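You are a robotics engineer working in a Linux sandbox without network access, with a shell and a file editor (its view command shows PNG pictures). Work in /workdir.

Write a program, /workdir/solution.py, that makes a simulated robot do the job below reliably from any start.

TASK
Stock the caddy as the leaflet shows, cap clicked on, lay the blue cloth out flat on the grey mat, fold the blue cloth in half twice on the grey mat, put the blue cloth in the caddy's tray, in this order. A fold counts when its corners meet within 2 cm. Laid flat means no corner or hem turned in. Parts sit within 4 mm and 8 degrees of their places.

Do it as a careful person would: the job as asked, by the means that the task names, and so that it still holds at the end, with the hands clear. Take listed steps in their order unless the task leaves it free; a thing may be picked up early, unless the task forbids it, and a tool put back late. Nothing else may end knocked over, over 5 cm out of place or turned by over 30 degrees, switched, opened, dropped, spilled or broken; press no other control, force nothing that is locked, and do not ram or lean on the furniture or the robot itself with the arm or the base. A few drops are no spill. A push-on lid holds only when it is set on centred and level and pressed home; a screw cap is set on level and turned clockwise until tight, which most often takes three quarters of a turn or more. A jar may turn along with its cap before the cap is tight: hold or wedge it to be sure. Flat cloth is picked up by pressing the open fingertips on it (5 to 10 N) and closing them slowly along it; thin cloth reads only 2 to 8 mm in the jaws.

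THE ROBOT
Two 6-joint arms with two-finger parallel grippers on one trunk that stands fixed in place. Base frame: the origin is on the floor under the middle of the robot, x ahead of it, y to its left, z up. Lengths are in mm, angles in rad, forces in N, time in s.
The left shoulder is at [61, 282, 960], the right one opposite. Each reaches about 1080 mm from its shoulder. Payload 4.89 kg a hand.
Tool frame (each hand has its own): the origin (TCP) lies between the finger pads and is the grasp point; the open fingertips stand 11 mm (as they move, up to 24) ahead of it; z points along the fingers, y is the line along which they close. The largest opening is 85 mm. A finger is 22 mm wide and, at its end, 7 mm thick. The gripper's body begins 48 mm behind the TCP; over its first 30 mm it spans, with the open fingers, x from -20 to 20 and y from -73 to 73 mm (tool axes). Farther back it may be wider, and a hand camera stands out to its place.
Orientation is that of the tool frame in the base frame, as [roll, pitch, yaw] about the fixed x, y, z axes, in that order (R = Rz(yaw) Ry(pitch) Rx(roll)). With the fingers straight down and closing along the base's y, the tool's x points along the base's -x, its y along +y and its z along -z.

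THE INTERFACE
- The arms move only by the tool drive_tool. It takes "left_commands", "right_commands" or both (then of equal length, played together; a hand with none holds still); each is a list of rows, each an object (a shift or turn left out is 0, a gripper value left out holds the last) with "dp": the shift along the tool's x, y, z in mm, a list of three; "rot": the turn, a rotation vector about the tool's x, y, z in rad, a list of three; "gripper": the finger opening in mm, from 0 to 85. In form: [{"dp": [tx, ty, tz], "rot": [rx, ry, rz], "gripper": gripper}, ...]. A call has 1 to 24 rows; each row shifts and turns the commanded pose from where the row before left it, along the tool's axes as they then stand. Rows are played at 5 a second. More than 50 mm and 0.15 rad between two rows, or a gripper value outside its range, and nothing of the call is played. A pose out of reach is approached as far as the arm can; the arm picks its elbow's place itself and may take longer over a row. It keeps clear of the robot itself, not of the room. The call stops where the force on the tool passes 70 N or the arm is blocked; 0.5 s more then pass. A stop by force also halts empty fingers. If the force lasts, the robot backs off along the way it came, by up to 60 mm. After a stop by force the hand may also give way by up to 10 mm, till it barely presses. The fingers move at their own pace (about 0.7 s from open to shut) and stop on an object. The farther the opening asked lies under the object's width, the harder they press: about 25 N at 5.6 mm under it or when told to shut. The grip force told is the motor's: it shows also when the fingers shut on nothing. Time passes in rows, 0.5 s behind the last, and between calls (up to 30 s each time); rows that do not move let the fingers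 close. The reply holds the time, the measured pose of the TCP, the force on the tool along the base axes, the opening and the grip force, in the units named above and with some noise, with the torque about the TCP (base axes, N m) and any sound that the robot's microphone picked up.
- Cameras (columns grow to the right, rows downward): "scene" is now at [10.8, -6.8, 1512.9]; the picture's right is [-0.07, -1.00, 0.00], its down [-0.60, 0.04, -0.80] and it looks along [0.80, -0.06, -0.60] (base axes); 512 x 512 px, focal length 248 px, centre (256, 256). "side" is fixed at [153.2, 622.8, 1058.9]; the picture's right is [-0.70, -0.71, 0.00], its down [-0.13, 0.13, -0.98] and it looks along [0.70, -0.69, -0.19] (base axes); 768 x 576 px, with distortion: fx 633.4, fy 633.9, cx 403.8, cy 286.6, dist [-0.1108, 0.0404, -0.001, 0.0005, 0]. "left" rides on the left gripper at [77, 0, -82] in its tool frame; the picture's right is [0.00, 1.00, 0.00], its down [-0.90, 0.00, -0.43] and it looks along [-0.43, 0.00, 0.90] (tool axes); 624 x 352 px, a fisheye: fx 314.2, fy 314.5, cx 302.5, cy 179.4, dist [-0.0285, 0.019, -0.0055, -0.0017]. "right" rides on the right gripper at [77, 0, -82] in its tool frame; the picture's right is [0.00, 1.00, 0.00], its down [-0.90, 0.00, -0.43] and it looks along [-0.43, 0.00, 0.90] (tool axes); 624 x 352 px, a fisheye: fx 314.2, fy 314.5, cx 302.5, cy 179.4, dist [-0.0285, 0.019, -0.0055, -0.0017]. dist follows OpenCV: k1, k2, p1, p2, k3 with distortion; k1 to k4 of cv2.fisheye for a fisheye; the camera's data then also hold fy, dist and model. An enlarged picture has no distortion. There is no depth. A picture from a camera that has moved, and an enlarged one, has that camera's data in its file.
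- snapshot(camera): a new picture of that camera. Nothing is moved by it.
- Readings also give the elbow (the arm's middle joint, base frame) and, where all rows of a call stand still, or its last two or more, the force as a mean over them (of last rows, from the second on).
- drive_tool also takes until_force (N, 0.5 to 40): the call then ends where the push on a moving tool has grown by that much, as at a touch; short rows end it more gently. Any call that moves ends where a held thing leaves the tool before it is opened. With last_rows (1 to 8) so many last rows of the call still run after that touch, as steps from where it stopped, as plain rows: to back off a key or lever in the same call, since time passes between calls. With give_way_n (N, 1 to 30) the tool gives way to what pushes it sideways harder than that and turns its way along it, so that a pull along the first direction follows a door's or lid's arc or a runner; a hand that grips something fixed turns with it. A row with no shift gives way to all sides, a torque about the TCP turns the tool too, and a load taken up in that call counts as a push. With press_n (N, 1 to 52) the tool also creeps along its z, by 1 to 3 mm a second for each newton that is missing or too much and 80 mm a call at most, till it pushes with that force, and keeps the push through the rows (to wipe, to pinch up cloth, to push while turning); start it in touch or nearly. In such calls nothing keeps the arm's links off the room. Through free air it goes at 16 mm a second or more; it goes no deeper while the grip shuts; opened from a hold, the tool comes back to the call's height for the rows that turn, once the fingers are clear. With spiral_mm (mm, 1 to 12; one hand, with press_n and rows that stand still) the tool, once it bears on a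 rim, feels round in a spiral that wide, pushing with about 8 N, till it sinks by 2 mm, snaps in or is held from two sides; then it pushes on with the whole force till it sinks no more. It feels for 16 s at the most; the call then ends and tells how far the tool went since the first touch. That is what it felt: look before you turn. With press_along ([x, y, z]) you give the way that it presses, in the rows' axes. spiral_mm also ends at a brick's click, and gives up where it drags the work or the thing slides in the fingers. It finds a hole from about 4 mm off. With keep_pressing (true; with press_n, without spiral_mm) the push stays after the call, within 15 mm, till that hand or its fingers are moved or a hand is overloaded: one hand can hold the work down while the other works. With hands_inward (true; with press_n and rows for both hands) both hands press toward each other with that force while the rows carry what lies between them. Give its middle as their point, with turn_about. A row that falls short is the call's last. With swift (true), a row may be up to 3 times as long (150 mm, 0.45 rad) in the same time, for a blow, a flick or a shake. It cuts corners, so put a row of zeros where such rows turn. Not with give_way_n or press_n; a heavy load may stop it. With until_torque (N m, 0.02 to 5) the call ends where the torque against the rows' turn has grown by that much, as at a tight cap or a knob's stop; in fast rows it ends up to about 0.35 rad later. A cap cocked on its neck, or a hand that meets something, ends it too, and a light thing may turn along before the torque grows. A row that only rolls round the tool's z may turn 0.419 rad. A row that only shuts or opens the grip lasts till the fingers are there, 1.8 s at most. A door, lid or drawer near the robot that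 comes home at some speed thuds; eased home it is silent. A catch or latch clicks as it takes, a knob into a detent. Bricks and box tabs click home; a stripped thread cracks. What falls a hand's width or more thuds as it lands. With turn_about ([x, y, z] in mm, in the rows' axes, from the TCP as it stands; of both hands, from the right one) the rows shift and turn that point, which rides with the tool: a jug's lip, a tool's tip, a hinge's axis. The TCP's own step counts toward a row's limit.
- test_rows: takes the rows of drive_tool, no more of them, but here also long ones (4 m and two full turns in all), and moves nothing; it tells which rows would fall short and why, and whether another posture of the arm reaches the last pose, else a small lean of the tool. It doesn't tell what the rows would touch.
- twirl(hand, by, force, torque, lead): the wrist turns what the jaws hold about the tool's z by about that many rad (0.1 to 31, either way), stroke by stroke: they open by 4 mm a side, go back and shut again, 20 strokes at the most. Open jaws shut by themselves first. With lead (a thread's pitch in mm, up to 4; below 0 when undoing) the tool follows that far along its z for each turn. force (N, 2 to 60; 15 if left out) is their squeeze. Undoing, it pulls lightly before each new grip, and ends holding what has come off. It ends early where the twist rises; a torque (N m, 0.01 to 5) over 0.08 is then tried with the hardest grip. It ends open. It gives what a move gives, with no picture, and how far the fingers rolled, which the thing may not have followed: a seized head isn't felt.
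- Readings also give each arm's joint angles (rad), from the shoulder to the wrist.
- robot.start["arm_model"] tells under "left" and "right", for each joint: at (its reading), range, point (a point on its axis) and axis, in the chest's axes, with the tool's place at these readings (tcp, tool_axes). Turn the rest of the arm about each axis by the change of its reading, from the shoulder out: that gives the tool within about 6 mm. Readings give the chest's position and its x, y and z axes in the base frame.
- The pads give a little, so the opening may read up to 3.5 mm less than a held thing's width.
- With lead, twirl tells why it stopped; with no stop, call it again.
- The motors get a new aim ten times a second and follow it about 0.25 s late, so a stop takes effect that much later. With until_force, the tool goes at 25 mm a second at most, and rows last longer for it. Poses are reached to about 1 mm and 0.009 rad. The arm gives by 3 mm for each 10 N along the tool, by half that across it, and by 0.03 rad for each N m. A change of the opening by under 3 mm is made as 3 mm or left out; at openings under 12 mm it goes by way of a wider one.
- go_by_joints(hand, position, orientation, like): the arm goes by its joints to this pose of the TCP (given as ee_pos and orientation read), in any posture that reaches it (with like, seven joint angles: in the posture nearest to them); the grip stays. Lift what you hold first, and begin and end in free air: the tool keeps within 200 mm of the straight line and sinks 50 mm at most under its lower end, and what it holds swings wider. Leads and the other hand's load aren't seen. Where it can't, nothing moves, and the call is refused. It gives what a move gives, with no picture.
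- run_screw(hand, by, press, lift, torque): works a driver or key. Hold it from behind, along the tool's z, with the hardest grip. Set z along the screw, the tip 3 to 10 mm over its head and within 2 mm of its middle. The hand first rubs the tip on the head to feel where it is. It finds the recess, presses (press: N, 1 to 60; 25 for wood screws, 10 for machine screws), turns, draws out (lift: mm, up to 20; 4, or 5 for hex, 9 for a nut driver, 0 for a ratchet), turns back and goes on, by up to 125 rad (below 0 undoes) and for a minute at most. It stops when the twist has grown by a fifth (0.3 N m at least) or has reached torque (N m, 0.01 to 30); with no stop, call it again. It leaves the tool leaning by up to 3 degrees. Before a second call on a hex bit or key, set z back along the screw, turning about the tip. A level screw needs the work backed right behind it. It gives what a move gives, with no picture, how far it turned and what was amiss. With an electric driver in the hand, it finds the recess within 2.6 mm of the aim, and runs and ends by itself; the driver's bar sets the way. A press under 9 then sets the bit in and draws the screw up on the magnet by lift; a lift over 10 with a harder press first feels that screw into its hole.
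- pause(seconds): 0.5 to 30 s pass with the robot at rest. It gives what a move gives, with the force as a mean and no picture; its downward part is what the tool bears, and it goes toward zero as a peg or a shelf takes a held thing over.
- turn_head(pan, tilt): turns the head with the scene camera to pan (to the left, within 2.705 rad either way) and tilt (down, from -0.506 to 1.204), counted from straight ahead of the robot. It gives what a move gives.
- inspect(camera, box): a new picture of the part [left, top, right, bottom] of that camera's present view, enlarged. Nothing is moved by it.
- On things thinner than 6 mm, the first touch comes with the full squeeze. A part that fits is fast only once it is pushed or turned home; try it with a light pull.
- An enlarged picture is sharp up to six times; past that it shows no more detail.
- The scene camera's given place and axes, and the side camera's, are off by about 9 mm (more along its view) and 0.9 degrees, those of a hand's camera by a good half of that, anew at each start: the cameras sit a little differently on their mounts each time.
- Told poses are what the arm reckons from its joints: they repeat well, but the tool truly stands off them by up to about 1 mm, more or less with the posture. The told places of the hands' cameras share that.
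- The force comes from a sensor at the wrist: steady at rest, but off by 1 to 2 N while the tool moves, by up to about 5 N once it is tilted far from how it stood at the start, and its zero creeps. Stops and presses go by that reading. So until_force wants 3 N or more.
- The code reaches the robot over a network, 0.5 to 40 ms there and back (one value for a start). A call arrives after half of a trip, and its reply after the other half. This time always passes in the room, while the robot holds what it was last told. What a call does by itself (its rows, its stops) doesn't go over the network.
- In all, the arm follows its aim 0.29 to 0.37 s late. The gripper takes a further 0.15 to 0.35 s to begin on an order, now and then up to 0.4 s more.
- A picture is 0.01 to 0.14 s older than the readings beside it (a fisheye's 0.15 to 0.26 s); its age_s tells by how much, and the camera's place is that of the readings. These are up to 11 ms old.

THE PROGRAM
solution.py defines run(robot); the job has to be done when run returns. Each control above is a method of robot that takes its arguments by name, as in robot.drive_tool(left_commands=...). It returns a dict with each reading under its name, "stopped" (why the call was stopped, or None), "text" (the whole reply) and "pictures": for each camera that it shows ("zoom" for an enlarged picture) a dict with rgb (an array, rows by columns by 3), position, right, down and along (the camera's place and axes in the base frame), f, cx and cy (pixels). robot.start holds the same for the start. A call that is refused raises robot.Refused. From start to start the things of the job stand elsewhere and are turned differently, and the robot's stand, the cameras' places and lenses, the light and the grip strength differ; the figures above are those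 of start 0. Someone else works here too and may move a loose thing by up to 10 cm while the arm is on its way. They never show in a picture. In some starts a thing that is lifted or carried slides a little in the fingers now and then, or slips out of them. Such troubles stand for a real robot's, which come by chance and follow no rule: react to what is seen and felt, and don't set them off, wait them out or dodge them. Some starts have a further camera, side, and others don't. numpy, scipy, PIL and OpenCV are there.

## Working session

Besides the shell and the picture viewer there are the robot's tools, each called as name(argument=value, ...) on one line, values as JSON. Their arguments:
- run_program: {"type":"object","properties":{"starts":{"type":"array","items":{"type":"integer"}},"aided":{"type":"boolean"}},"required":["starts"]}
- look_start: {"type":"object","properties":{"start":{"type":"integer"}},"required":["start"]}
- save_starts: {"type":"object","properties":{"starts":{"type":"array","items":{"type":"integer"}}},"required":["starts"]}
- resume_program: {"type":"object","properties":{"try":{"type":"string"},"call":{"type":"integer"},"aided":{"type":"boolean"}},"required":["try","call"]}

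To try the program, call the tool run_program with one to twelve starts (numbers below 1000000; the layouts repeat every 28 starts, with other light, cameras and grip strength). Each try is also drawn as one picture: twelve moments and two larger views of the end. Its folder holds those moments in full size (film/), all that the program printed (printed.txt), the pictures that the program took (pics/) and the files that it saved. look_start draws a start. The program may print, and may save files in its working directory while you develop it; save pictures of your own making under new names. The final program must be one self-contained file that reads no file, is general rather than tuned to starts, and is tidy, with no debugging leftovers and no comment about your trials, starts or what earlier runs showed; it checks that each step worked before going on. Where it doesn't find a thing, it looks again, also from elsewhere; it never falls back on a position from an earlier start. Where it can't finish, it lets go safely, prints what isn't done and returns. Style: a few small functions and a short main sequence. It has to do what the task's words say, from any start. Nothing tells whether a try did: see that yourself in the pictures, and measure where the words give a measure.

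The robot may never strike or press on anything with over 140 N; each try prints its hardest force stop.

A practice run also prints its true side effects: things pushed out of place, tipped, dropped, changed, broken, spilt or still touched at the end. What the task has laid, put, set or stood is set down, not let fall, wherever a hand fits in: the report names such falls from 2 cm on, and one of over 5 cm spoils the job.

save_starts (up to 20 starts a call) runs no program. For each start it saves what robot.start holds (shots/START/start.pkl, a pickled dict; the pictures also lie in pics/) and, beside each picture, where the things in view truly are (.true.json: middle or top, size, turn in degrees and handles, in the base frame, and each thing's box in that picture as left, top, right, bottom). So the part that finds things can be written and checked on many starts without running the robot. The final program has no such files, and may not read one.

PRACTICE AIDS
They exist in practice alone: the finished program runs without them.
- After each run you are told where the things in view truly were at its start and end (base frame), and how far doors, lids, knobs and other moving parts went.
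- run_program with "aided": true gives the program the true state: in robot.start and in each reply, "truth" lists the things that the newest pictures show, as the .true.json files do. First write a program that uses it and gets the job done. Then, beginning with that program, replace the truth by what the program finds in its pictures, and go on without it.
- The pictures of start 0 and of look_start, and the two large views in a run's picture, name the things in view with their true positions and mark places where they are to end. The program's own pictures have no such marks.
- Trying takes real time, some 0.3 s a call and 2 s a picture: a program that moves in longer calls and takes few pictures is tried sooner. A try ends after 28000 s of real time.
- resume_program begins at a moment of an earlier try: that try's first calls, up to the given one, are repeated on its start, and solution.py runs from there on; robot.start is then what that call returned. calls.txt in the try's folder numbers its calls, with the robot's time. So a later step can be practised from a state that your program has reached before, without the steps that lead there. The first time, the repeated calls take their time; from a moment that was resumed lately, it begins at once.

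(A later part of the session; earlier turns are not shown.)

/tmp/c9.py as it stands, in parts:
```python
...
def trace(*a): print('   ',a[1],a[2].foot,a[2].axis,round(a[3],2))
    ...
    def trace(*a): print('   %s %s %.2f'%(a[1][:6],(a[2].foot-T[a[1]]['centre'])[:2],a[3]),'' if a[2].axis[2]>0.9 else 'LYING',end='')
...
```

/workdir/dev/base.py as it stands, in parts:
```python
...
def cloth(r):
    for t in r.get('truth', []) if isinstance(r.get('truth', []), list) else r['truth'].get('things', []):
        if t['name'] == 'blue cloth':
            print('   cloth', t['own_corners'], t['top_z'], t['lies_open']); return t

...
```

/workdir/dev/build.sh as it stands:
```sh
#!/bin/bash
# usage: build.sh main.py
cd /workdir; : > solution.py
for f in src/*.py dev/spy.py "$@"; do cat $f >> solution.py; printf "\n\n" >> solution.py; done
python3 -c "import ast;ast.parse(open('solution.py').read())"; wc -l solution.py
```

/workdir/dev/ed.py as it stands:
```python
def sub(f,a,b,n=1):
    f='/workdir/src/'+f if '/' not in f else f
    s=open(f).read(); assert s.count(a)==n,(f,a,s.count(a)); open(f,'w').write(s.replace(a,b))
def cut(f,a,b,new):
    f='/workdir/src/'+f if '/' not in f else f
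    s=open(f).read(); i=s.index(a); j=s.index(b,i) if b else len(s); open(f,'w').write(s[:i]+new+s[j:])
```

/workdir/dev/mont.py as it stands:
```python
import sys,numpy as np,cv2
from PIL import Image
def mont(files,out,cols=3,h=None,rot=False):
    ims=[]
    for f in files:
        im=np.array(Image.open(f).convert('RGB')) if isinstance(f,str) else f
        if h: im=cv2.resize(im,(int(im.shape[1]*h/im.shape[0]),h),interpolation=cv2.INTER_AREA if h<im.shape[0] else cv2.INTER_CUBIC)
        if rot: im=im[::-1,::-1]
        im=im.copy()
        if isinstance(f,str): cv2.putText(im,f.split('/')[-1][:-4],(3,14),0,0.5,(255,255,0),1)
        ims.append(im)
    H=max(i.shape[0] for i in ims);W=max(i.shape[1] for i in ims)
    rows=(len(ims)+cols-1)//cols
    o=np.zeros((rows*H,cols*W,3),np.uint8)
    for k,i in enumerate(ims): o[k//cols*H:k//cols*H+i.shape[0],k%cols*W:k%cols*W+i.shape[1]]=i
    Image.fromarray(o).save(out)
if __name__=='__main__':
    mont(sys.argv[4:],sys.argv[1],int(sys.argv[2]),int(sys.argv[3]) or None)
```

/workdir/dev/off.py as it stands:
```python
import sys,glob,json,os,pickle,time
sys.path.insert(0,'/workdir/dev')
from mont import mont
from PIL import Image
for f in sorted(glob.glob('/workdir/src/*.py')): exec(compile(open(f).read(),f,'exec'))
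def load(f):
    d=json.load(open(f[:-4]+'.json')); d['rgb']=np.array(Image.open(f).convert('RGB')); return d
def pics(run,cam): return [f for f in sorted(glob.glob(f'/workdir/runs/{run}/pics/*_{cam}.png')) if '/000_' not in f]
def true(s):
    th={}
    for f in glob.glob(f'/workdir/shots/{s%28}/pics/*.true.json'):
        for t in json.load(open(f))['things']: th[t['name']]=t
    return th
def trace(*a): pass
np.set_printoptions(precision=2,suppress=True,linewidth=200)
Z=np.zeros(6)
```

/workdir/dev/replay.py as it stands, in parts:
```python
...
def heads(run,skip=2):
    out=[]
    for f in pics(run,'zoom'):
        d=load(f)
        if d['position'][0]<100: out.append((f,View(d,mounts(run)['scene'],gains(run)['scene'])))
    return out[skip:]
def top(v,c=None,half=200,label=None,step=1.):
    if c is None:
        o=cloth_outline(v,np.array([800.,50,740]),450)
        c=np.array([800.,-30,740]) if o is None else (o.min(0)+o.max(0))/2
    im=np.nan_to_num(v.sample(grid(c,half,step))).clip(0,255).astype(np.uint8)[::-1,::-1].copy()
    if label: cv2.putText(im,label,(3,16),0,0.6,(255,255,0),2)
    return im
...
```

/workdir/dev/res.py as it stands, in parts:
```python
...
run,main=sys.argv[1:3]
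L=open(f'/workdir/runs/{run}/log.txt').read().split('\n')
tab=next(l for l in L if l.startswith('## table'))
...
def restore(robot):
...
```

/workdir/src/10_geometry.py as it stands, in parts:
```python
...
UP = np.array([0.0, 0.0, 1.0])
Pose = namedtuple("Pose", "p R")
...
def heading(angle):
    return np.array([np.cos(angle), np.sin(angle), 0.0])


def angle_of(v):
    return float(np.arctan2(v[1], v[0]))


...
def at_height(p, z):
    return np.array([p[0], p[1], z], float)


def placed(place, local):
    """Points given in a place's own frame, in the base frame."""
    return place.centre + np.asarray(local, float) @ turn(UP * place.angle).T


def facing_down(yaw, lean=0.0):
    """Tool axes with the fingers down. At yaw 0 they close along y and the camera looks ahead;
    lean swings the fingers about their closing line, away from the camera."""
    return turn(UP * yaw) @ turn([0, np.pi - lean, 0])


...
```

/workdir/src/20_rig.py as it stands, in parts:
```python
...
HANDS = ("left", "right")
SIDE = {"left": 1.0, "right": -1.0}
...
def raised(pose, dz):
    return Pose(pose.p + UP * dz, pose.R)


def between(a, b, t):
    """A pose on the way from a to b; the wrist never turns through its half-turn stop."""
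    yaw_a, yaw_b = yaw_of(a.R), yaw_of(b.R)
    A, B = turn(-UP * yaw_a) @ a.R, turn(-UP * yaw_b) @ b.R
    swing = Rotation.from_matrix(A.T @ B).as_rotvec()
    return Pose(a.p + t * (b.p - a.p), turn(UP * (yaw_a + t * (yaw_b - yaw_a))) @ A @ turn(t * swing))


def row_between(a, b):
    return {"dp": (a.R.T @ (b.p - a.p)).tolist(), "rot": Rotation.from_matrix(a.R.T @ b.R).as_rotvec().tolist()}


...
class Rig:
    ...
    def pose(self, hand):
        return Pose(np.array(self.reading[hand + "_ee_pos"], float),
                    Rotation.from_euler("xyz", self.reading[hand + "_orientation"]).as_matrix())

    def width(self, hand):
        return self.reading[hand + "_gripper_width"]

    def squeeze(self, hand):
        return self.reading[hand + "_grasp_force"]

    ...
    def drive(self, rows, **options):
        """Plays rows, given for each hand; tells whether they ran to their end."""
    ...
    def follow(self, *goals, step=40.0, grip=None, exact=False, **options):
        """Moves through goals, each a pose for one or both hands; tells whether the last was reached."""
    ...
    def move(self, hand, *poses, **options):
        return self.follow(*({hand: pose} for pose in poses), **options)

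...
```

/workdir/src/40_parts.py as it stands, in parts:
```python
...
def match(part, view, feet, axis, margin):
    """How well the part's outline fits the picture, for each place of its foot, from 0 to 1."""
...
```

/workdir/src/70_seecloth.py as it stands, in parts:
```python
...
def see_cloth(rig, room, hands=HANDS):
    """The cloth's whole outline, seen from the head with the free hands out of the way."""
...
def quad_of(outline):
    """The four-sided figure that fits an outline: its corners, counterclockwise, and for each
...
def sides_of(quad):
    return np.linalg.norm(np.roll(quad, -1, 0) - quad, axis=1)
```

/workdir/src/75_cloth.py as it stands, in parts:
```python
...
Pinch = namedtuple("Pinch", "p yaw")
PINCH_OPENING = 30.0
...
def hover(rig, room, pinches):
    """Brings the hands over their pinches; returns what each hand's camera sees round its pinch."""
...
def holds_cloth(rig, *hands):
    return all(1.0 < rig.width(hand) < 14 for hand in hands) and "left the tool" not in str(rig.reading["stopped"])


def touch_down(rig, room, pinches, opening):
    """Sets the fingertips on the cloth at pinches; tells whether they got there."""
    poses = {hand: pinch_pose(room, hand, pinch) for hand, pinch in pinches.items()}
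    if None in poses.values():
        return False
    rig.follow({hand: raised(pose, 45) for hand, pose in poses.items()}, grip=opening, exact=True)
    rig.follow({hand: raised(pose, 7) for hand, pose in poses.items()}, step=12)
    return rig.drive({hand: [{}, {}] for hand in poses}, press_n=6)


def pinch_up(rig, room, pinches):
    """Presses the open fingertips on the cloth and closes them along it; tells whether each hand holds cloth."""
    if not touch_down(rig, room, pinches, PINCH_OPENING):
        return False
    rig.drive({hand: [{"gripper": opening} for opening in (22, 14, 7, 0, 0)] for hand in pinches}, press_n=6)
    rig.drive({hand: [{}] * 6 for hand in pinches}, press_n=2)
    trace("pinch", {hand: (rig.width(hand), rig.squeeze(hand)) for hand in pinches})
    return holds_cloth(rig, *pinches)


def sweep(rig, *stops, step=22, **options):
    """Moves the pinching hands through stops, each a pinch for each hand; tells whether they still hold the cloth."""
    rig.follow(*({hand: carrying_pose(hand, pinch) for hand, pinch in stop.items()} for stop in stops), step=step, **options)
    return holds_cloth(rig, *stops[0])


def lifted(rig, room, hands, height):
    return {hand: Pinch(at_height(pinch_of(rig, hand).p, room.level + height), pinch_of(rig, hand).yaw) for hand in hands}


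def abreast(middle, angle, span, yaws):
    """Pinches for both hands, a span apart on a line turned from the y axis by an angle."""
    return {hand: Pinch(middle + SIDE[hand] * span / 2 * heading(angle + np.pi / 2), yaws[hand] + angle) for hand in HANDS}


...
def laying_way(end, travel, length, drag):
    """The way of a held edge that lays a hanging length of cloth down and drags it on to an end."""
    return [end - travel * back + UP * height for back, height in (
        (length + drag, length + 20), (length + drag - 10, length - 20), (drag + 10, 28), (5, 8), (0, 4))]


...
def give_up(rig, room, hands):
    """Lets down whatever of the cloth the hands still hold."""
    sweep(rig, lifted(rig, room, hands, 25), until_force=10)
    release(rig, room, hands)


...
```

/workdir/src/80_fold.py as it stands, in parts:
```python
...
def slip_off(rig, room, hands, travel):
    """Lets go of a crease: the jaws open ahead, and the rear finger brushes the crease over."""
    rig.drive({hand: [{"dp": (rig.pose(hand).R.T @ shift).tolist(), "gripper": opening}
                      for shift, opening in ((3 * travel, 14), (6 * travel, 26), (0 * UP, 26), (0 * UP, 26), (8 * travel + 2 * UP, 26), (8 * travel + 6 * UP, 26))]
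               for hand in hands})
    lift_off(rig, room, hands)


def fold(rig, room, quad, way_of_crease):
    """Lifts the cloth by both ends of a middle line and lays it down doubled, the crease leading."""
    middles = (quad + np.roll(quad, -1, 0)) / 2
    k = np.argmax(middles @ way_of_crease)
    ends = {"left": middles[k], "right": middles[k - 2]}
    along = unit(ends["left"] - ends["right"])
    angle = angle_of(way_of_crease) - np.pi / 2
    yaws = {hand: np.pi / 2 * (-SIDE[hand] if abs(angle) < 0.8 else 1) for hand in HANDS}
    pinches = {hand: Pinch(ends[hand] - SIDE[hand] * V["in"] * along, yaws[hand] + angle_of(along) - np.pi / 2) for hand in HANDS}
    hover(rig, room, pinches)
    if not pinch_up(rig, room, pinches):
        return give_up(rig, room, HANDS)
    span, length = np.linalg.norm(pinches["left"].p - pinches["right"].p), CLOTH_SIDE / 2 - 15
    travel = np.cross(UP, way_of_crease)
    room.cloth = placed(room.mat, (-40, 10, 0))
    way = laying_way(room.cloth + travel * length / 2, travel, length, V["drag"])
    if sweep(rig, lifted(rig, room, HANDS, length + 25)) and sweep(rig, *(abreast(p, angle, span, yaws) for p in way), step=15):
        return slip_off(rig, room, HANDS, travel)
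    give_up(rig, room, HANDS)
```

```bash
cd /workdir; cut -c1-330 runs/017_start12/log.txt | sed -n 5,60p
```

```text
1 None inspe camera=scene box=[201, 232, 315, 303]
## quad [ 654.44 -170.05  941.78 -175.48  937.95  118.81  650.06  125.21] [287.39 294.31 287.96 295.29] [4.56 3.23 6.65 4.34]
2 274.9 drive left=20 right=20 l[897.2, -2.3, 902.7] F[0.5, 1.1, -0.2] w60.5 g0.0 r[666.7, -34.1, 894.6] F[-0.2, 0.1, 0.2] w60.1 g0.0 !!  |  {'left hand out of reach, approached as far as the arm can': 'row 14 (row 14: the arm would meet the other arm; short by 32.0 mm and 0.017 rad)', 'right hand out of reach, approached as far
      T leaflet [[1142.0, -46.0, 873.0], 0]
3 None inspe camera=left box=[189, 6, 349, 130]
4 None inspe camera=right box=[243, 62, 395, 200]
5 276.5 drive left=6 right=6 l[898.8, -4.2, 893.4] F[0.3, 1.5, 0.2] w30.4 g0.0 r[666.9, -32.8, 886.9] F[-0.2, 0.4, 0.2] w30.0 g0.0 !!  |  {'left hand out of reach, approached as far as the arm can': 'row 1 (row 1: the arm would meet the other arm; short by 23.0 mm and 0.0 rad)', 'right hand out of reach, approached as far as the
6 277.3 drive left=11 right=11 l[898.8, -4.3, 893.6] F[0.6, 1.2, -0.1] w30.4 g0.1 r[666.9, -32.8, 887.0] F[-0.2, 0.0, 0.2] w30.0 g0.0 !! stopped in row 2 (left hand): the arm was blocked (arm near the other arm); the commanded pose is now the meas |  {'stops so far': 1, 'stopped in row 2 (left hand)': 'the arm was blocked (arm n
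7 278.4 drive left=2 right=2 press_n=6 l[901.3, -4.4, 888.7] F[0.5, 1.0, 0.2] w30.4 g0.1 r[667.0, -32.8, 882.2] F[-0.1, -0.1, 0.4] w30.0 g0.0 !!  |  {'stops so far': 1}
8 280.2 drive left=5 right=5 press_n=6 l[903.5, -4.6, 883.5] F[0.3, 1.1, 0.3] w0.0 g16.4 r[667.0, -32.6, 876.9] F[0.0, 0.1, 0.3] w0.0 g14.9 !!  |  {'stops so far': 1}
9 282.1 drive left=6 right=6 press_n=2 l[905.2, -4.6, 879.4] F[0.4, 1.1, 0.3] w0.0 g16.4 r[667.1, -32.8, 872.0] F[0.1, 0.4, 0.1] w0.0 g15.1 !!  |  {'stops so far': 1}
## pinch {'left': (0.0, 16.4), 'right': (0.0, 15.1)}
10 286.4 drive left=5 right=5 until_force=10 l[909.9, -1.4, 789.9] F[-0.1, 0.7, -0.2] w0.0 g16.6 r[666.9, -33.1, 790.4] F[0.2, 0.3, 0.3] w0.0 g15.3 !!  |  {'stops so far': 1}
11 287.8 drive left=4 right=4 press_n=5 l[911.6, -2.8, 780.6] F[0.1, 0.7, 0.1] w0.0 g16.4 r[667.1, -32.8, 783.0] F[0.4, 0.3, 0.0] w0.0 g15.5 !!  |  {'stops so far': 1}
12 289.9 drive left=5 right=5 press_n=5 l[915.2, -3.9, 766.7] F[-0.1, 1.2, 0.5] w42.0 g0.1 r[666.2, -33.0, 769.2] F[0.0, 0.0, 0.5] w41.6 g0.0 !!  |  {'stops so far': 1}
      T blue cloth [[799.0, -25.0, 742.0], [[929.0, -174.0, 742.0], [656.0, -168.0, 742.0], [651.0, 125.0, 744.0], [941.0, 115.0, 741.0]], 0.96, 755.0]
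13 291.8 drive left=6 right=6 l[914.1, -3.5, 888.4] F[0.7, 1.0, -0.6] w42.0 g0.0 r[666.6, -33.1, 889.1] F[0.1, 0.0, -0.4] w42.0 g0.1 !!  |  {'stops so far': 1}
14 295.6 drive left=15 l[597.6, 478.8, 1099.5] F[-0.2, -0.2, -0.6] w42.0 g0.0 !!  |  {'stops so far': 1}
15 299.5 drive right=12 r[599.7, -480.0, 1099.1] F[-0.3, 0.1, 0.2] w42.0 g0.1 !!  |  {'stops so far': 1}
16 None inspe camera=scene box=[194, 234, 312, 309]
## quad [ 649.63  125.21  654.57 -170.12  942.18 -175.17  937.4   118.85] [295.37 287.65 294.06 287.83] [4.95 4.51 3.56 6.01]
17 305.0 drive left=19 right=19 l[796.0, 106.2, 834.7] F[0.0, 0.2, -0.3] w60.1 g0.1 r[798.9, -157.1, 834.2] F[-0.2, 0.3, 0.2] w60.1 g0.0 !!  |  {'stops so far': 1}
18 306.2 drive left=3 right=3 l[793.8, 106.2, 833.7] F[0.1, 0.4, -0.2] w60.1 g0.0 r[798.1, -156.9, 833.3] F[0.1, 0.1, 0.3] w60.1 g0.1 !!  |  {'stops so far': 1}
19 None inspe camera=left box=[210, 67, 405, 234]
20 None inspe camera=right box=[205, 67, 409, 243]
21 307.9 drive left=4 right=4 l[793.2, 106.1, 809.2] F[0.1, 0.4, -0.3] w30.0 g0.1 r[797.2, -156.6, 809.0] F[-0.1, 0.0, 0.5] w30.0 g0.0 !!  |  {'stops so far': 1}
22 309.1 drive left=3 right=3 l[794.3, 106.0, 808.2] F[-0.4, 0.8, -0.2] w30.0 g0.0 r[798.2, -156.5, 809.0] F[0.2, 0.4, 0.4] w30.0 g0.1 !!  |  {'stops so far': 1}
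23 310.6 drive left=4 right=4 l[794.2, 105.9, 771.3] F[-0.6, 0.5, 0.0] w29.6 g0.1 r[798.3, -156.5, 771.0] F[0.0, 0.0, 0.3] w29.6 g0.1 !!  |  {'stops so far': 1}
24 311.7 drive left=2 right=2 press_n=6 l[793.3, 106.0, 766.3] F[-0.2, 0.2, 0.3] w29.6 g0.1 r[798.6, -156.5, 766.4] F[0.2, 0.1, 1.0] w30.0 g0.0 !!  |  {'stops so far': 1}
      T blue cloth [[799.0, -25.0, 742.0], [[929.0, -174.0, 742.0], [656.0, -168.0, 742.0], [651.0, 125.0, 744.0], [941.0, 115.0, 741.0]], 0.97, 755.0]
25 318.7 drive left=5 right=5 press_n=6 l[793.8, 105.9, 764.6] F[0.5, 0.8, 5.1] w0.0 g8.8 r[798.9, -156.2, 766.5] F[-0.9, 0.2, 6.3] w2.0 g20.0 !!  |  {'stops so far': 1}
      T blue cloth [[798.0, -27.0, 742.0], [[925.0, -179.0, 741.0], [666.0, -175.0, 742.0], [652.0, 120.0, 744.0], [940.0, 114.0, 741.0]], 0.93, 752.0]
26 320.6 drive left=6 right=6 press_n=2 l[793.2, 105.9, 764.6] F[0.4, 0.4, 2.1] w0.0 g8.4 r[798.4, -156.1, 766.6] F[0.0, 0.3, 2.8] w2.0 g19.9 !!  |  {'stops so far': 1}
      T blue cloth [[798.0, -28.0, 742.0], [[924.0, -179.0, 741.0], [665.0, -175.0, 742.0], [652.0, 120.0, 744.0], [940.0, 114.0, 741.0]], 0.93, 752.0]
## pinch {'left': (0.0, 8.4), 'right': (2.0, 19.9)}
27 322.2 drive left=2 right=2 until_force=10 l[793.4, 106.1, 788.5] F[-0.6, 0.5, -0.7] w0.0 g8.9 r[797.9, -156.2, 789.4] F[-0.3, 0.5, -0.3] w2.0 g20.0 !!  |  {'stops so far': 1}
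      T blue cloth [[798.0, -30.0, 744.0], [[919.0, -183.0, 741.0], [667.0, -178.0, 742.0], [651.0, 116.0, 744.0], [941.0, 110.0, 741.0]], 0.93, 771.0]
28 323.7 drive left=4 right=4 press_n=5 l[793.7, 106.1, 778.7] F[-0.7, 0.9, -0.2] w0.0 g8.5 r[797.6, -155.9, 780.7] F[-0.2, 0.4, 0.3] w2.0 g19.2 !!  |  {'stops so far': 1}
      T blue cloth [[797.0, -30.0, 743.0], [[919.0, -182.0, 741.0], [667.0, -178.0, 742.0], [651.0, 116.0, 744.0], [941.0, 110.0, 741.0]], 0.93, 762.0]
29 326.6 drive left=5 right=5 press_n=5 l[794.4, 105.8, 762.9] F[-0.3, 0.4, 5.2] w42.0 g0.0 r[798.4, -156.0, 765.5] F[-0.1, 0.2, 0.2] w42.0 g0.1 !!  |  {'stops so far': 1}
      T blue cloth [[799.0, -30.0, 743.0], [[923.0, -180.0, 742.0], [666.0, -178.0, 742.0], [651.0, 116.0, 744.0], [941.0, 111.0, 741.0]], 0.94, 757.0]
30 328.4 drive left=6 right=6 l[793.4, 106.9, 886.1] F[0.0, 0.4, -0.8] w41.6 g0.0 r[797.7, -156.1, 889.0] F[0.1, 0.1, -0.1] w42.0 g0.0 !!  |  {'stops so far': 1}
      T blue cloth [[799.0, -30.0, 743.0], [[923.0, -180.0, 742.0], [666.0, -178.0, 742.0], [651.0, 116.0, 744.0], [941.0, 111.0, 741.0]], 0.94, 758.0]
31 332.1 drive left=14 l[599.5, 479.6, 1100.9] F[-0.2, 0.3, -0.5] w41.6 g0.1 !!  |  {'stops so far': 1}
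32 335.8 drive right=15 r[601.6, -481.9, 1099.3] F[0.1, -0.1, 0.4] w42.0 g0.0 !!  |  {'stops so far': 1}
33 None inspe camera=scene box=[194, 234, 312, 309]
## quad [ 663.66 -178.81  933.65 -177.26  939.55  116.02  648.15  117.88] [269.99 293.34 291.41 297.1 ] [4.87 4.88 7.44 6.58]
```

```bash
cd /workdir; cat > /tmp/e3.py <<'E'
V = {}
def run(robot):
    rig, room = restore(robot)
    c = placed(room.mat, (-40, 10, 0))
    for span, angles, leans in ((258, (-0.8, -1.0, -1.2), (0, 0.15)), (113, (0, 0.4, 0.6, 0.8), (0, 0.1, 0.2, 0.3, 0.4))):
        for a in angles:
            out = []
            for lean in leans:
                rows = {}
                for hand, pinch in abreast(c, a, span, {h: -SIDE[h] * np.pi / 2 for h in HANDS}).items():
                    R = facing_down(pinch.yaw, lean); pose = Pose(pinch.p - 24 * R[:, 2], R); now = rig.pose(hand)
                    way = [now, between(now, raised(pose, 170), 0.5), raised(pose, 170), raised(pose, 5)]
                    rows[hand + "_commands"] = [row_between(x, y) for x, y in zip(way, way[1:])]
                t = robot.test_rows(**rows)["text"]
                import re
                out.append((lean, re.findall(r"(other arm|reach)[^;]*; short by ([\d.]+)", t)[:2]))
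            print(span, a, out)
    print(t[:600])
E
python3 dev/res.py 015_start12 /tmp/e3.py
```

```text
1480 solution.py
```

resume_program(try="015_start12", call=127)

```text
start 12: the program ran to its end; ended at 272 s after 29 calls; force stops 0; side effects: none; picture: runs/018_start12/film.png
truly, at the start (base frame, mm): screen cleaner middle [1013.0, 310.0, 786.0], turned -97.0 degrees; dust blower middle [940.0, 214.0, 796.0], turned -97.0 degrees; lens brush middle [869.0, 226.0, 787.0], turned -82.0 degrees; swab tube middle [901.0, 284.0, 781.0], turned -70.0 degrees; sprayer cap middle [840.0, 173.0, 753.0], turned -73.0 degrees; blue cloth middle [756.0, 256.0, 757.0], its own corners [[801.0, 354.0, 741.0], [755.0, 279.0, 741.0], [644.0, 172.0, 741.0], [820.0, 243.0, 741.0]], 21% lying open; grey mat top [825.0, -50.0, 740.0], turned -90.0 degrees; caddy's tray top [775.0, -372.0, 744.0], turned -90.0 degrees
truly, at the end (base frame, mm): screen cleaner middle [1013.0, 310.0, 786.0], turned -97.0 degrees; dust blower middle [940.0, 214.0, 796.0], turned -96.0 degrees; lens brush middle [869.0, 226.0, 787.0], turned -82.0 degrees; swab tube middle [901.0, 284.0, 781.0], turned -70.0 degrees; sprayer cap middle [840.0, 173.0, 753.0], turned -73.0 degrees; blue cloth middle [798.0, -25.0, 742.0], its own corners [[929.0, -174.0, 743.0], [656.0, -168.0, 742.0], [651.0, 125.0, 744.0], [941.0, 114.0, 741.0]], 95% lying open; grey mat top [825.0, -50.0, 740.0], turned -90.0 degrees; caddy's tray top [775.0, -372.0, 744.0], turned -90.0 degrees; screen care caddy middle [800.0, -372.0, 753.0], turned -90.0 degrees
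258 -0.8 [(0, []), (0.15, [])]
258 -1.0 [(0, []), (0.15, [])]
258 -1.2 [(0, []), (0.15, [])]
113 0 [(0, []), (0.1, []), (0.2, []), (0.3, []), (0.4, [])]
113 0.4 [(0, []), (0.1, []), (0.2, []), (0.3, []), (0.4, [])]
113 0.6 [(0, []), (0.1, []), (0.2, []), (0.3, []), (0.4, [])]
113 0.8 [(0, []), (0.1, []), (0.2, []), (0.3, []), (0.4, [])]
every row is in reach
```

```bash
cd /workdir; cat runs/018_start12/printed.txt | cut -c1-700
```

```text
258 -0.8 [(0, []), (0.15, [])]
258 -1.0 [(0, []), (0.15, [])]
258 -1.2 [(0, []), (0.15, [])]
113 0 [(0, []), (0.1, []), (0.2, []), (0.3, []), (0.4, [])]
113 0.4 [(0, []), (0.1, []), (0.2, []), (0.3, []), (0.4, [])]
113 0.6 [(0, []), (0.1, []), (0.2, []), (0.3, []), (0.4, [])]
113 0.8 [(0, []), (0.1, []), (0.2, []), (0.3, []), (0.4, [])]
every row is in reach
```

```bash
cd /workdir; cat > /tmp/e3.py <<'E'
V = {}
def run(robot):
    import re
    rig, room = restore(robot)
    c = placed(room.mat, (-40, 10, 0))
    def go(span, a, lean, h):
        goal = {}
        for hand, pinch in abreast(c + UP * h, a, span, {h: -SIDE[h] * np.pi / 2 for h in HANDS}).items():
            R = facing_down(pinch.yaw, lean); goal[hand] = Pose(pinch.p - 24 * R[:, 2], R)
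        ok = rig.follow(goal, grip=30)
        return ok and "short by" not in rig.reading["text"]
    for a in (0, 0.4, 0.6, 0.8):
        out = []
        go(300, 0, 0.3, 150)
        for lean in (0.4, 0.3, 0.2, 0.1, 0):
            out.append((lean, go(113, a, lean, 170), go(113, a, lean, 35)))
            if not out[-1][1]: break
        print(113, a, out)
    go(300, 0, 0.3, 150)
    print([(a, go(258, a, 0, 170), go(258, a, 0, 35)) for a in (-0.6, -0.8, -1.0, -1.2)])
E
python3 dev/res.py 015_start12 /tmp/e3.py
```

```text
1482 solution.py
```

resume_program(try="015_start12", call=127)

```text
start 12: the program ran to its end; ended at 353 s after 56 calls; force stops 0; side effects: none; picture: runs/019_start12/film.png
truly, at the start (base frame, mm): screen cleaner middle [1013.0, 310.0, 786.0], turned -97.0 degrees; dust blower middle [940.0, 214.0, 796.0], turned -97.0 degrees; lens brush middle [869.0, 226.0, 787.0], turned -82.0 degrees; swab tube middle [901.0, 284.0, 781.0], turned -70.0 degrees; sprayer cap middle [840.0, 173.0, 753.0], turned -73.0 degrees; blue cloth middle [756.0, 256.0, 757.0], its own corners [[801.0, 354.0, 741.0], [755.0, 279.0, 741.0], [644.0, 172.0, 741.0], [820.0, 243.0, 741.0]], 21% lying open; grey mat top [825.0, -50.0, 740.0], turned -90.0 degrees; caddy's tray top [775.0, -372.0, 744.0], turned -90.0 degrees
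truly, at the end (base frame, mm): screen cleaner middle [1013.0, 310.0, 786.0], turned -97.0 degrees; dust blower middle [940.0, 214.0, 796.0], turned -96.0 degrees; lens brush middle [869.0, 226.0, 787.0], turned -82.0 degrees; swab tube middle [901.0, 284.0, 781.0], turned -70.0 degrees; sprayer cap middle [840.0, 173.0, 753.0], turned -73.0 degrees; blue cloth middle [798.0, -25.0, 742.0], its own corners [[929.0, -174.0, 743.0], [656.0, -168.0, 742.0], [651.0, 125.0, 744.0], [941.0, 114.0, 741.0]], 95% lying open; grey mat top [825.0, -50.0, 740.0], turned -90.0 degrees; caddy's tray top [775.0, -372.0, 744.0], turned -90.0 degrees; leaflet middle [1142.0, -46.0, 873.0], turned -109.0 degrees; screen care caddy middle [800.0, -372.0, 753.0], turned -90.0 degrees
113 0 [(0.4, True, True), (0.3, True, True), (0.2, True, True), (0.1, True, True), (0, True, True)]
113 0.4 [(0.4, True, True), (0.3, True, True), (0.2, True, True), (0.1, True, True), (0, True, True)]
113 0.6 [(0.4, True, True), (0.3, True, True), (0.2, True, True), (0.1, True, True), (0, True, True)]
113 0.8 [(0.4, True, True), (0.3, True, True), (0.2, True, True), (0.1, True, True), (0, True, True)]
[(-0.6, True, True), (-0.8, True, True), (-1.0, np.False_, True), (-1.2, np.False_, np.False_)]
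```

```bash
cd /workdir; cat runs/019_start12/printed.txt | cut -c1-700
```

```text
113 0 [(0.4, True, True), (0.3, True, True), (0.2, True, True), (0.1, True, True), (0, True, True)]
113 0.4 [(0.4, True, True), (0.3, True, True), (0.2, True, True), (0.1, True, True), (0, True, True)]
113 0.6 [(0.4, True, True), (0.3, True, True), (0.2, True, True), (0.1, True, True), (0, True, True)]
113 0.8 [(0.4, True, True), (0.3, True, True), (0.2, True, True), (0.1, True, True), (0, True, True)]
[(-0.6, True, True), (-0.8, True, True), (-1.0, np.False_, True), (-1.2, np.False_, np.False_)]
```

```bash
cd /workdir; cat > /tmp/p.py <<'E'
exec(open('/workdir/dev/ed.py').read())
sub('75_cloth.py','''    return rig.drive({hand: [{}, {}] for hand in poses}, press_n=6)''','''    return rig.drive({hand: [{}] * 9 for hand in poses}, press_n=7)''')
sub('75_cloth.py','''(22, 14, 7, 0, 0)] for hand in pinches}, press_n=6)''','''(22, 14, 7, 0, 0)] for hand in pinches}, press_n=7)''')
cut('80_fold.py','def fold(',None,'''def fold(rig, room, quad, angle, end_angle):
    """Lifts the cloth by both ends of a middle line and lays it down doubled, the crease leading.
    The angles are those of the crease from the y axis, as it is taken up and as it is laid."""
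    middles = (quad + np.roll(quad, -1, 0)) / 2
    k = np.argmax(middles @ heading(angle + np.pi / 2))
    line, length = middles[k] - middles[k - 2], np.linalg.norm(middles[k - 1] - middles[k - 3]) / 2 - 15
    span, yaws = np.linalg.norm(line) - 2 * V["in"], {hand: -SIDE[hand] * np.pi / 2 for hand in HANDS}
    pinches = abreast(quad.mean(0), angle_of(line) - np.pi / 2, span, yaws)
    hover(rig, room, pinches)
    if not pinch_up(rig, room, pinches):
        return give_up(rig, room, HANDS)
    travel = -heading(end_angle)
    room.cloth = placed(room.mat, (-30, 10, 0))
    way = laying_way(room.cloth + travel * length / 2, travel, length, V["drag"])
    if sweep(rig, lifted(rig, room, HANDS, length + 25), step=12) and sweep(rig, *(abreast(p, end_angle, span, yaws) for p in way), step=12):
        return slip_off(rig, room, HANDS, travel)
    give_up(rig, room, HANDS)
''')
E
python3 /tmp/p.py
cat > /tmp/e2.py <<'E'
V = {"in": 16, "drag": 25}
def run(robot):
    rig, room = restore(robot)
    for a, b in ((0, -0.78), (0.79, 0)):
        o = see_cloth(rig, room); quad, strays = quad_of(o); trace("quad", quad[:, :2].ravel(), sides_of(quad), strays)
        fold(rig, room, quad, a, b)
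    o = see_cloth(rig, room); quad, strays = quad_of(o); trace("quad", quad[:, :2].ravel(), sides_of(quad), strays)
E
python3 dev/res.py 015_start12 /tmp/e2.py
cat > dev/cl.py <<'E'
"""cloth digest of logs: python3 dev/cl.py run... ; prints traces with the true corner gaps"""
import sys,re,itertools
import numpy as np
for run in sys.argv[1:]:
    print('==',run); T=None; n=0
    for l in open(f'/workdir/runs/{run}/log.txt'):
        if l.startswith('      T blue'): T=eval(l[l.index('[['):])
        elif l[0].isdigit():
            n=l.split()[0]
            if 'short by' in l or 'blocked' in l or 'left the tool' in l: print('  ',n,l[l.index('!!'):][:150].strip())
        elif re.match(r'## (quad|state|pinch|stretch|kite|gaps|flat|iron|tray)',l):
            s=''
            if T and re.match(r'## (quad|state|gaps|flat|tray)',l):
                c=np.array(T[1]); s=' | true '+str([int(np.linalg.norm(c[i]-c[j])) for i,j in ((0,1),(1,2),(2,3),(3,0),(0,2),(1,3))])+f' open {T[2]} top {T[3]-740:.0f}'
            print(n,re.sub(r'(\d)\.\d+',r'\1',l[3:].strip())[:130] if l[3:7] in('quad','stre','kite') else l[3:].strip()[:130],s)
E
```

```text
1467 solution.py
```

resume_program(try="015_start12", call=127, aided=true)

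```text
start 12: the program ran to its end; ended at 355 s after 41 calls; force stops 0; side effects: none; picture: runs/020_start12/film.png
truly, at the start (base frame, mm): screen cleaner middle [1013.0, 310.0, 786.0], turned -97.0 degrees; dust blower middle [940.0, 214.0, 796.0], turned -97.0 degrees; lens brush middle [869.0, 226.0, 787.0], turned -82.0 degrees; swab tube middle [901.0, 284.0, 781.0], turned -70.0 degrees; sprayer cap middle [840.0, 173.0, 753.0], turned -73.0 degrees; blue cloth middle [756.0, 256.0, 757.0], its own corners [[801.0, 354.0, 741.0], [755.0, 279.0, 741.0], [644.0, 172.0, 741.0], [820.0, 243.0, 741.0]], 21% lying open; grey mat top [825.0, -50.0, 740.0], turned -90.0 degrees; caddy's tray top [775.0, -372.0, 744.0], turned -90.0 degrees
truly, at the end (base frame, mm): screen cleaner middle [1013.0, 310.0, 786.0], turned -97.0 degrees; dust blower middle [940.0, 214.0, 796.0], turned -96.0 degrees; lens brush middle [869.0, 226.0, 787.0], turned -82.0 degrees; swab tube middle [901.0, 284.0, 781.0], turned -70.0 degrees; sprayer cap middle [840.0, 173.0, 753.0], turned -73.0 degrees; blue cloth middle [791.0, -4.0, 752.0], its own corners [[824.0, -94.0, 741.0], [767.0, -14.0, 742.0], [832.0, 16.0, 741.0], [842.0, -82.0, 741.0]], 28% lying open; grey mat top [825.0, -50.0, 740.0], turned -90.0 degrees; caddy's tray top [775.0, -372.0, 744.0], turned -90.0 degrees; screen care caddy middle [800.0, -372.0, 753.0], turned -90.0 degrees
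```

```bash
cd /workdir; python3 dev/cl.py 020_start12; cat > /tmp/s.py <<'E'
exec(open('/workdir/dev/off.py').read()); exec(open('/workdir/dev/replay.py').read())
ims=[]; n=int(sys.argv[1])
for r in sys.argv[2:]:
  for f,v in heads(r,0)[-n:]: ims.append(top(v,half=180,step=0.7,label=r))
mont(ims,'/tmp/a.png',max(n,3),min(500,1600//max(n,3)))
E
python3 /tmp/s.py 3 020_start12
```

```text
== 020_start12
1 quad [ 654 -170  941 -175  937  118  649  125] [287  294  288 295] [4 3 6 4] 
11 pinch {'left': (2.3, 15.2), 'right': (2.0, 13.9)} 
19 quad [ 642  -98  743 -197  953    18  850  116] [141 301 142 298] [2 6 2 3]  | true [6, 296, 7, 296, 302, 289] open 0.51 top 13
30 pinch {'left': (2.0, 19.7), 'right': (2.3, 18.2)} 
38 quad [ 722 -114  865 -111  877   91  720   45] [143 203 163 160] [ 1 17  42 13]  | true [98, 71, 98, 21, 110, 101] open 0.28 top 39
```

View /tmp/a.png

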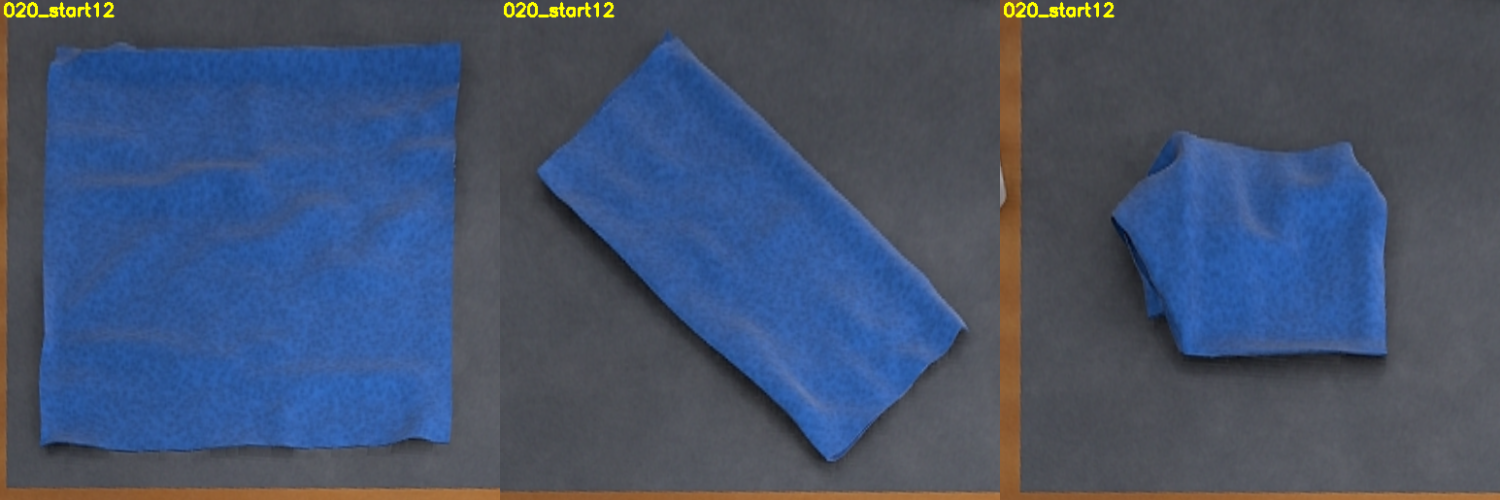

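```bash
cd /workdir; cat > /tmp/e4.py <<'E'
V = {}
def trial(rig, room, hand, p, yaw, opening, force, step):
    touch_down(rig, room, {hand: Pinch(p, yaw)}, opening)
    rig.drive({hand: [{}] * 6}, press_n=force)
    rig.drive({hand: [{"gripper": float(g)} for g in list(np.arange(opening - step, 3, -step)) + [0, 0]]}, press_n=force)
    rig.drive({hand: [{}] * 6}, press_n=2)
    w = rig.width(hand)
    rig.move(hand, raised(rig.pose(hand), 12)); 
    trace("pinch", opening, force, step, w, rig.width(hand), rig.squeeze(hand))
    rig.move(hand, raised(rig.pose(hand), -10))
    rig.drive({hand: [{}] * 4}, press_n=5)
    rig.drive({hand: [{"gripper": float(g)} for g in np.arange(12, opening + 1, 8)]}, press_n=5)
    rig.move(hand, raised(rig.pose(hand), 45))
def run(robot):
    rig, room = restore(robot)
    o = see_cloth(rig, room); quad, strays = quad_of(o); c = quad.mean(0)
    out = heading(-0.78); along = heading(0.79)
    hem = c + out * 71
    rig.move("right", Pose(at_height(hem, 900), facing_down(0.79)))
    trial(rig, room, "right", hem - 16 * out + 100 * along, 0.79 + np.pi / 2, 30, 14, 4)
    trial(rig, room, "right", hem - 16 * out + 20 * along, 0.79 + np.pi / 2, 54, 7, 4)
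    trial(rig, room, "right", hem - 8 * out - 45 * along, 0.79, 30, 7, 8)
    trial(rig, room, "right", hem - 14 * out - 110 * along, 0.79, 40, 10, 4)
    o = see_cloth(rig, room)
E
python3 dev/res.py 020_start12 /tmp/e4.py; sed -n 144,148p runs/020_start12/calls.txt | cut -c1-100
```

```text
1484 solution.py
144 300.9 s drive_tool
145 302.7 s drive_tool
146 304.6 s drive_tool
147 309.4 s drive_tool
148 312.5 s drive_tool
```

```bash
cd /workdir; sed -n 147,152p runs/020_start12/calls.txt | cut -c1-100; grep -n -B4 "## quad" runs/020_start12/log.txt | cut -c1-80 | sed -n 6,12p
```

```text
147 309.4 s drive_tool
148 312.5 s drive_tool
149 312.6 s inspect
150 318.1 s drive_tool
151 319.0 s drive_tool
152 320.2 s drive_tool
--
29-16 304.6 drive left=6 right=6 l[824.8, 115.2, 889.0] F[-0.3, 0.2, -0.6] w25.6
30-17 309.4 drive left=21 l[599.8, 480.8, 1099.5] F[-0.2, 0.2, -0.6] w25.6 g0.0
31-18 312.5 drive right=12 r[597.6, -478.9, 1102.1] F[-0.2, -0.1, 0.0] w26.0 g0.
32-19 None inspe camera=scene box=[198, 234, 315, 309]
33:## quad [ 642.99  -98.67  743.53 -197.81  953.8    18.94  850.29  116.45] [14
--
```

resume_program(try="020_start12", call=148, aided=true)

```text
start 12: the program ran to its end; ended at 408 s after 50 calls; force stops 0; side effects: none; picture: runs/021_start12/film.png
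truly, at the start (base frame, mm): screen cleaner middle [1013.0, 310.0, 786.0], turned -97.0 degrees; dust blower middle [940.0, 214.0, 796.0], turned -97.0 degrees; lens brush middle [869.0, 226.0, 787.0], turned -82.0 degrees; swab tube middle [901.0, 284.0, 781.0], turned -70.0 degrees; sprayer cap middle [840.0, 173.0, 753.0], turned -73.0 degrees; blue cloth middle [756.0, 256.0, 757.0], its own corners [[801.0, 354.0, 741.0], [755.0, 279.0, 741.0], [644.0, 172.0, 741.0], [820.0, 243.0, 741.0]], 21% lying open; grey mat top [825.0, -50.0, 740.0], turned -90.0 degrees; caddy's tray top [775.0, -372.0, 744.0], turned -90.0 degrees
truly, at the end (base frame, mm): screen cleaner middle [1013.0, 310.0, 786.0], turned -97.0 degrees; dust blower middle [940.0, 214.0, 796.0], turned -96.0 degrees; lens brush middle [869.0, 226.0, 787.0], turned -82.0 degrees; swab tube middle [901.0, 284.0, 781.0], turned -70.0 degrees; sprayer cap middle [840.0, 173.0, 753.0], turned -73.0 degrees; blue cloth middle [807.0, -48.0, 743.0], its own corners [[763.0, -196.0, 745.0], [760.0, -195.0, 741.0], [956.0, 15.0, 745.0], [951.0, 4.0, 741.0]], 49% lying open; grey mat top [825.0, -50.0, 740.0], turned -90.0 degrees; caddy's tray top [775.0, -372.0, 744.0], turned -90.0 degrees; screen care caddy middle [800.0, -372.0, 753.0], turned -90.0 degrees
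```

```bash
cd /workdir; python3 dev/cl.py 021_start12; python3 /tmp/s.py 2 021_start12
```

```text
== 021_start12
6 pinch 30 14 4 0.000 0.000 16.400 
18 pinch 54 7 4 3.600 3.600 20.200 
29 pinch 30 7 8 6.000 2.300 19.500 
41 pinch 40 10 4 8.800 8.800 19.800 
```

View /tmp/a.png

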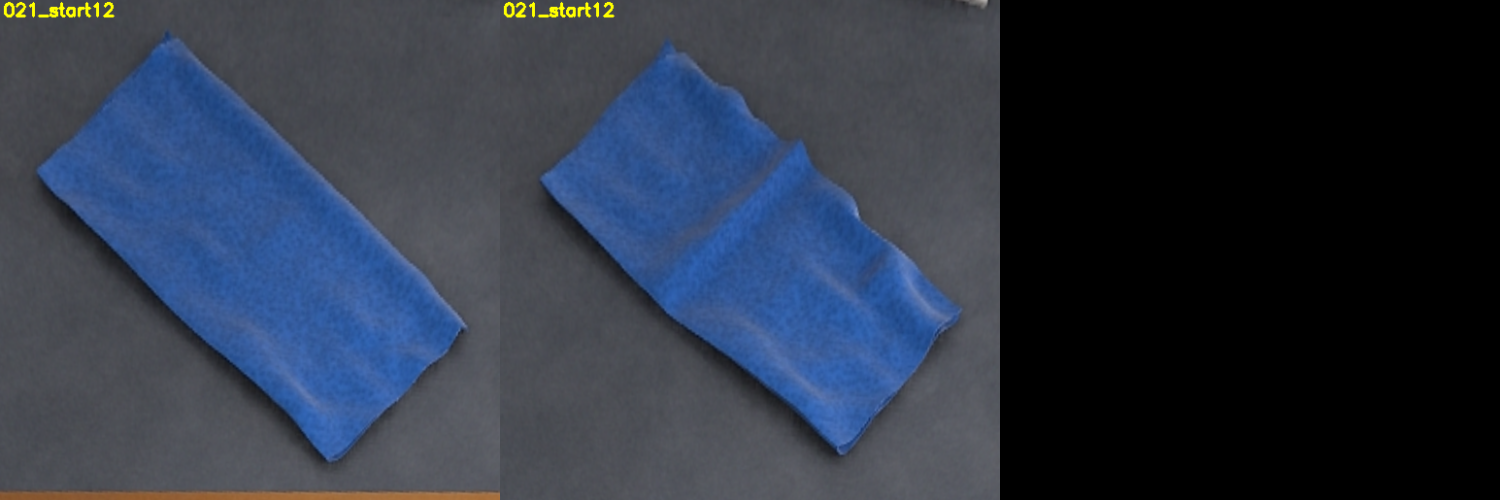

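```bash
cd /workdir; cat > /tmp/p.py <<'E'
exec(open('/workdir/dev/ed.py').read())
cut('75_cloth.py','def pinch_up','def sweep','''def pinch_up(rig, room, pinches, opening=PINCH_OPENING):
    """Presses the open fingertips on the cloth and closes them along it; tells whether each hand holds cloth."""
    if not touch_down(rig, room, pinches, opening):
        return False
    rig.drive({hand: [{"gripper": float(g)} for g in (*np.arange(opening - V["step"], 3, -V["step"]), 0, 0)] for hand in pinches}, press_n=V["press"])
    rig.drive({hand: [{}] * 6 for hand in pinches}, press_n=2)
    trace("pinch", {hand: (rig.width(hand), rig.squeeze(hand)) for hand in pinches})
    return holds_cloth(rig, *pinches)


''')
sub('80_fold.py','pinch_up(rig, room, pinches)','pinch_up(rig, room, pinches, V["open"])')
E
python3 /tmp/p.py
cat > /tmp/e2.py <<'E'
V = {"in": 16, "drag": 25, "open": 54, "step": 4, "press": 7}
def run(robot):
    rig, room = restore(robot)
    for a, b in ((0.79, 0),):
        o = see_cloth(rig, room); quad, strays = quad_of(o); trace("quad", quad[:, :2].ravel(), sides_of(quad), strays)
        fold(rig, room, quad, a, b)
    o = see_cloth(rig, room); quad, strays = quad_of(o); trace("quad", quad[:, :2].ravel(), sides_of(quad), strays)
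E
python3 dev/res.py 020_start12 /tmp/e2.py
```

```text
1467 solution.py
```

resume_program(try="020_start12", call=148, aided=true)

```text
start 12: the program ran to its end; ended at 367 s after 23 calls; force stops 0; side effects: none; picture: runs/022_start12/film.png
truly, at the start (base frame, mm): screen cleaner middle [1013.0, 310.0, 786.0], turned -97.0 degrees; dust blower middle [940.0, 214.0, 796.0], turned -97.0 degrees; lens brush middle [869.0, 226.0, 787.0], turned -82.0 degrees; swab tube middle [901.0, 284.0, 781.0], turned -70.0 degrees; sprayer cap middle [840.0, 173.0, 753.0], turned -73.0 degrees; blue cloth middle [756.0, 256.0, 757.0], its own corners [[801.0, 354.0, 741.0], [755.0, 279.0, 741.0], [644.0, 172.0, 741.0], [820.0, 243.0, 741.0]], 21% lying open; grey mat top [825.0, -50.0, 740.0], turned -90.0 degrees; caddy's tray top [775.0, -372.0, 744.0], turned -90.0 degrees
truly, at the end (base frame, mm): screen cleaner middle [1013.0, 310.0, 786.0], turned -97.0 degrees; dust blower middle [940.0, 214.0, 796.0], turned -96.0 degrees; lens brush middle [869.0, 226.0, 787.0], turned -82.0 degrees; swab tube middle [901.0, 284.0, 781.0], turned -70.0 degrees; sprayer cap middle [840.0, 173.0, 753.0], turned -73.0 degrees; blue cloth middle [779.0, -41.0, 744.0], its own corners [[839.0, -112.0, 743.0], [845.0, -105.0, 742.0], [871.0, -101.0, 744.0], [846.0, -116.0, 742.0]], 28% lying open; grey mat top [825.0, -50.0, 740.0], turned -90.0 degrees; caddy's tray top [775.0, -372.0, 744.0], turned -90.0 degrees; screen care caddy middle [800.0, -372.0, 753.0], turned -90.0 degrees
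```

```bash
cd /workdir; python3 dev/cl.py 022_start12; python3 /tmp/s.py 2 022_start12; grep -A30 "^## pinch" runs/022_start12/log.txt | cut -c1-200 | head -12
```

```text
== 022_start12
1 quad [ 642  -98  743  -197  953   18  850  116] [141 301 142 298] [2 6 2 3] 
12 pinch {'left': (8.5, 5.5), 'right': (3.6, 18.9)} 
20 quad [ 706 -116  868 -117  864   34  705   34] [162  152 158 150] [ 2 15  12  3]  | true [9, 26, 29, 8, 33, 11] open 0.28 top 24
## pinch {'left': (8.5, 5.5), 'right': (3.6, 18.9)}
13 348.3 drive left=14 right=14 l[757.7, -3.2, 923.4] F[-0.2, 0.5, -0.5] w8.5 g5.4 r[837.7, -77.9, 923.7] F[0.1, 0.0, -0.2] w3.6 g18.9
      T blue cloth [[799.0, -37.0, 842.0], [[837.0, -87.0, 774.0], [841.0, -86.0, 776.0], [857.0, -54.0, 752.0], [859.0, -73.0, 777.0]], 0.08, 921.0]
14 353.8 drive left=24 right=24 l[796.7, 13.6, 819.7] F[-0.2, -1.2, -0.4] w3.2 g20.0 r[796.9, -97.1, 819.7] F[0.0, 1.2, 0.2] w3.6 g17.9
      T blue cloth [[824.0, -40.0, 760.0], [[862.0, -110.0, 743.0], [872.0, -104.0, 741.0], [908.0, -96.0, 745.0], [897.0, -109.0, 741.0]], 0.2, 816.0]
15 356.2 drive left=9 right=9 l[728.7, 13.0, 774.2] F[2.1, -0.1, 10.6] w4.0 g19.6 r[727.9, -97.1, 771.1] F[0.7, 0.9, 4.1] w4.4 g19.3
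      T blue cloth [[784.0, -40.0, 746.0], [[843.0, -110.0, 743.0], [850.0, -103.0, 742.0], [877.0, -97.0, 744.0], [852.0, -113.0, 743.0]], 0.25, 770.0]
16 358.1 drive left=6 right=6 l[702.4, 13.5, 777.4] F[-0.4, 0.2, -0.6] w26.0 g0.0 r[702.0, -97.5, 776.9] F[0.2, 0.1, 0.0] w26.4 g0.1
      T blue cloth [[779.0, -41.0, 744.0], [[839.0, -112.0, 743.0], [845.0, -105.0, 742.0], [871.0, -101.0, 744.0], [846.0, -116.0, 742.0]], 0.28, 764.0]
17 360.0 drive left=6 right=6 l[702.5, 13.1, 889.2] F[0.1, 0.3, -0.8] w26.0 g0.1 r[701.7, -96.6, 889.1] F[0.1, 0.1, -0.1] w26.4 g0.1
18 363.6 drive left=15 l[602.1, 480.4, 1100.1] F[-0.1, 0.6, -0.6] w26.0 g0.1
19 367.3 drive right=15 r[599.0, -479.5, 1101.5] F[0.6, 0.3, 0.2] w26.4 g0.0
```

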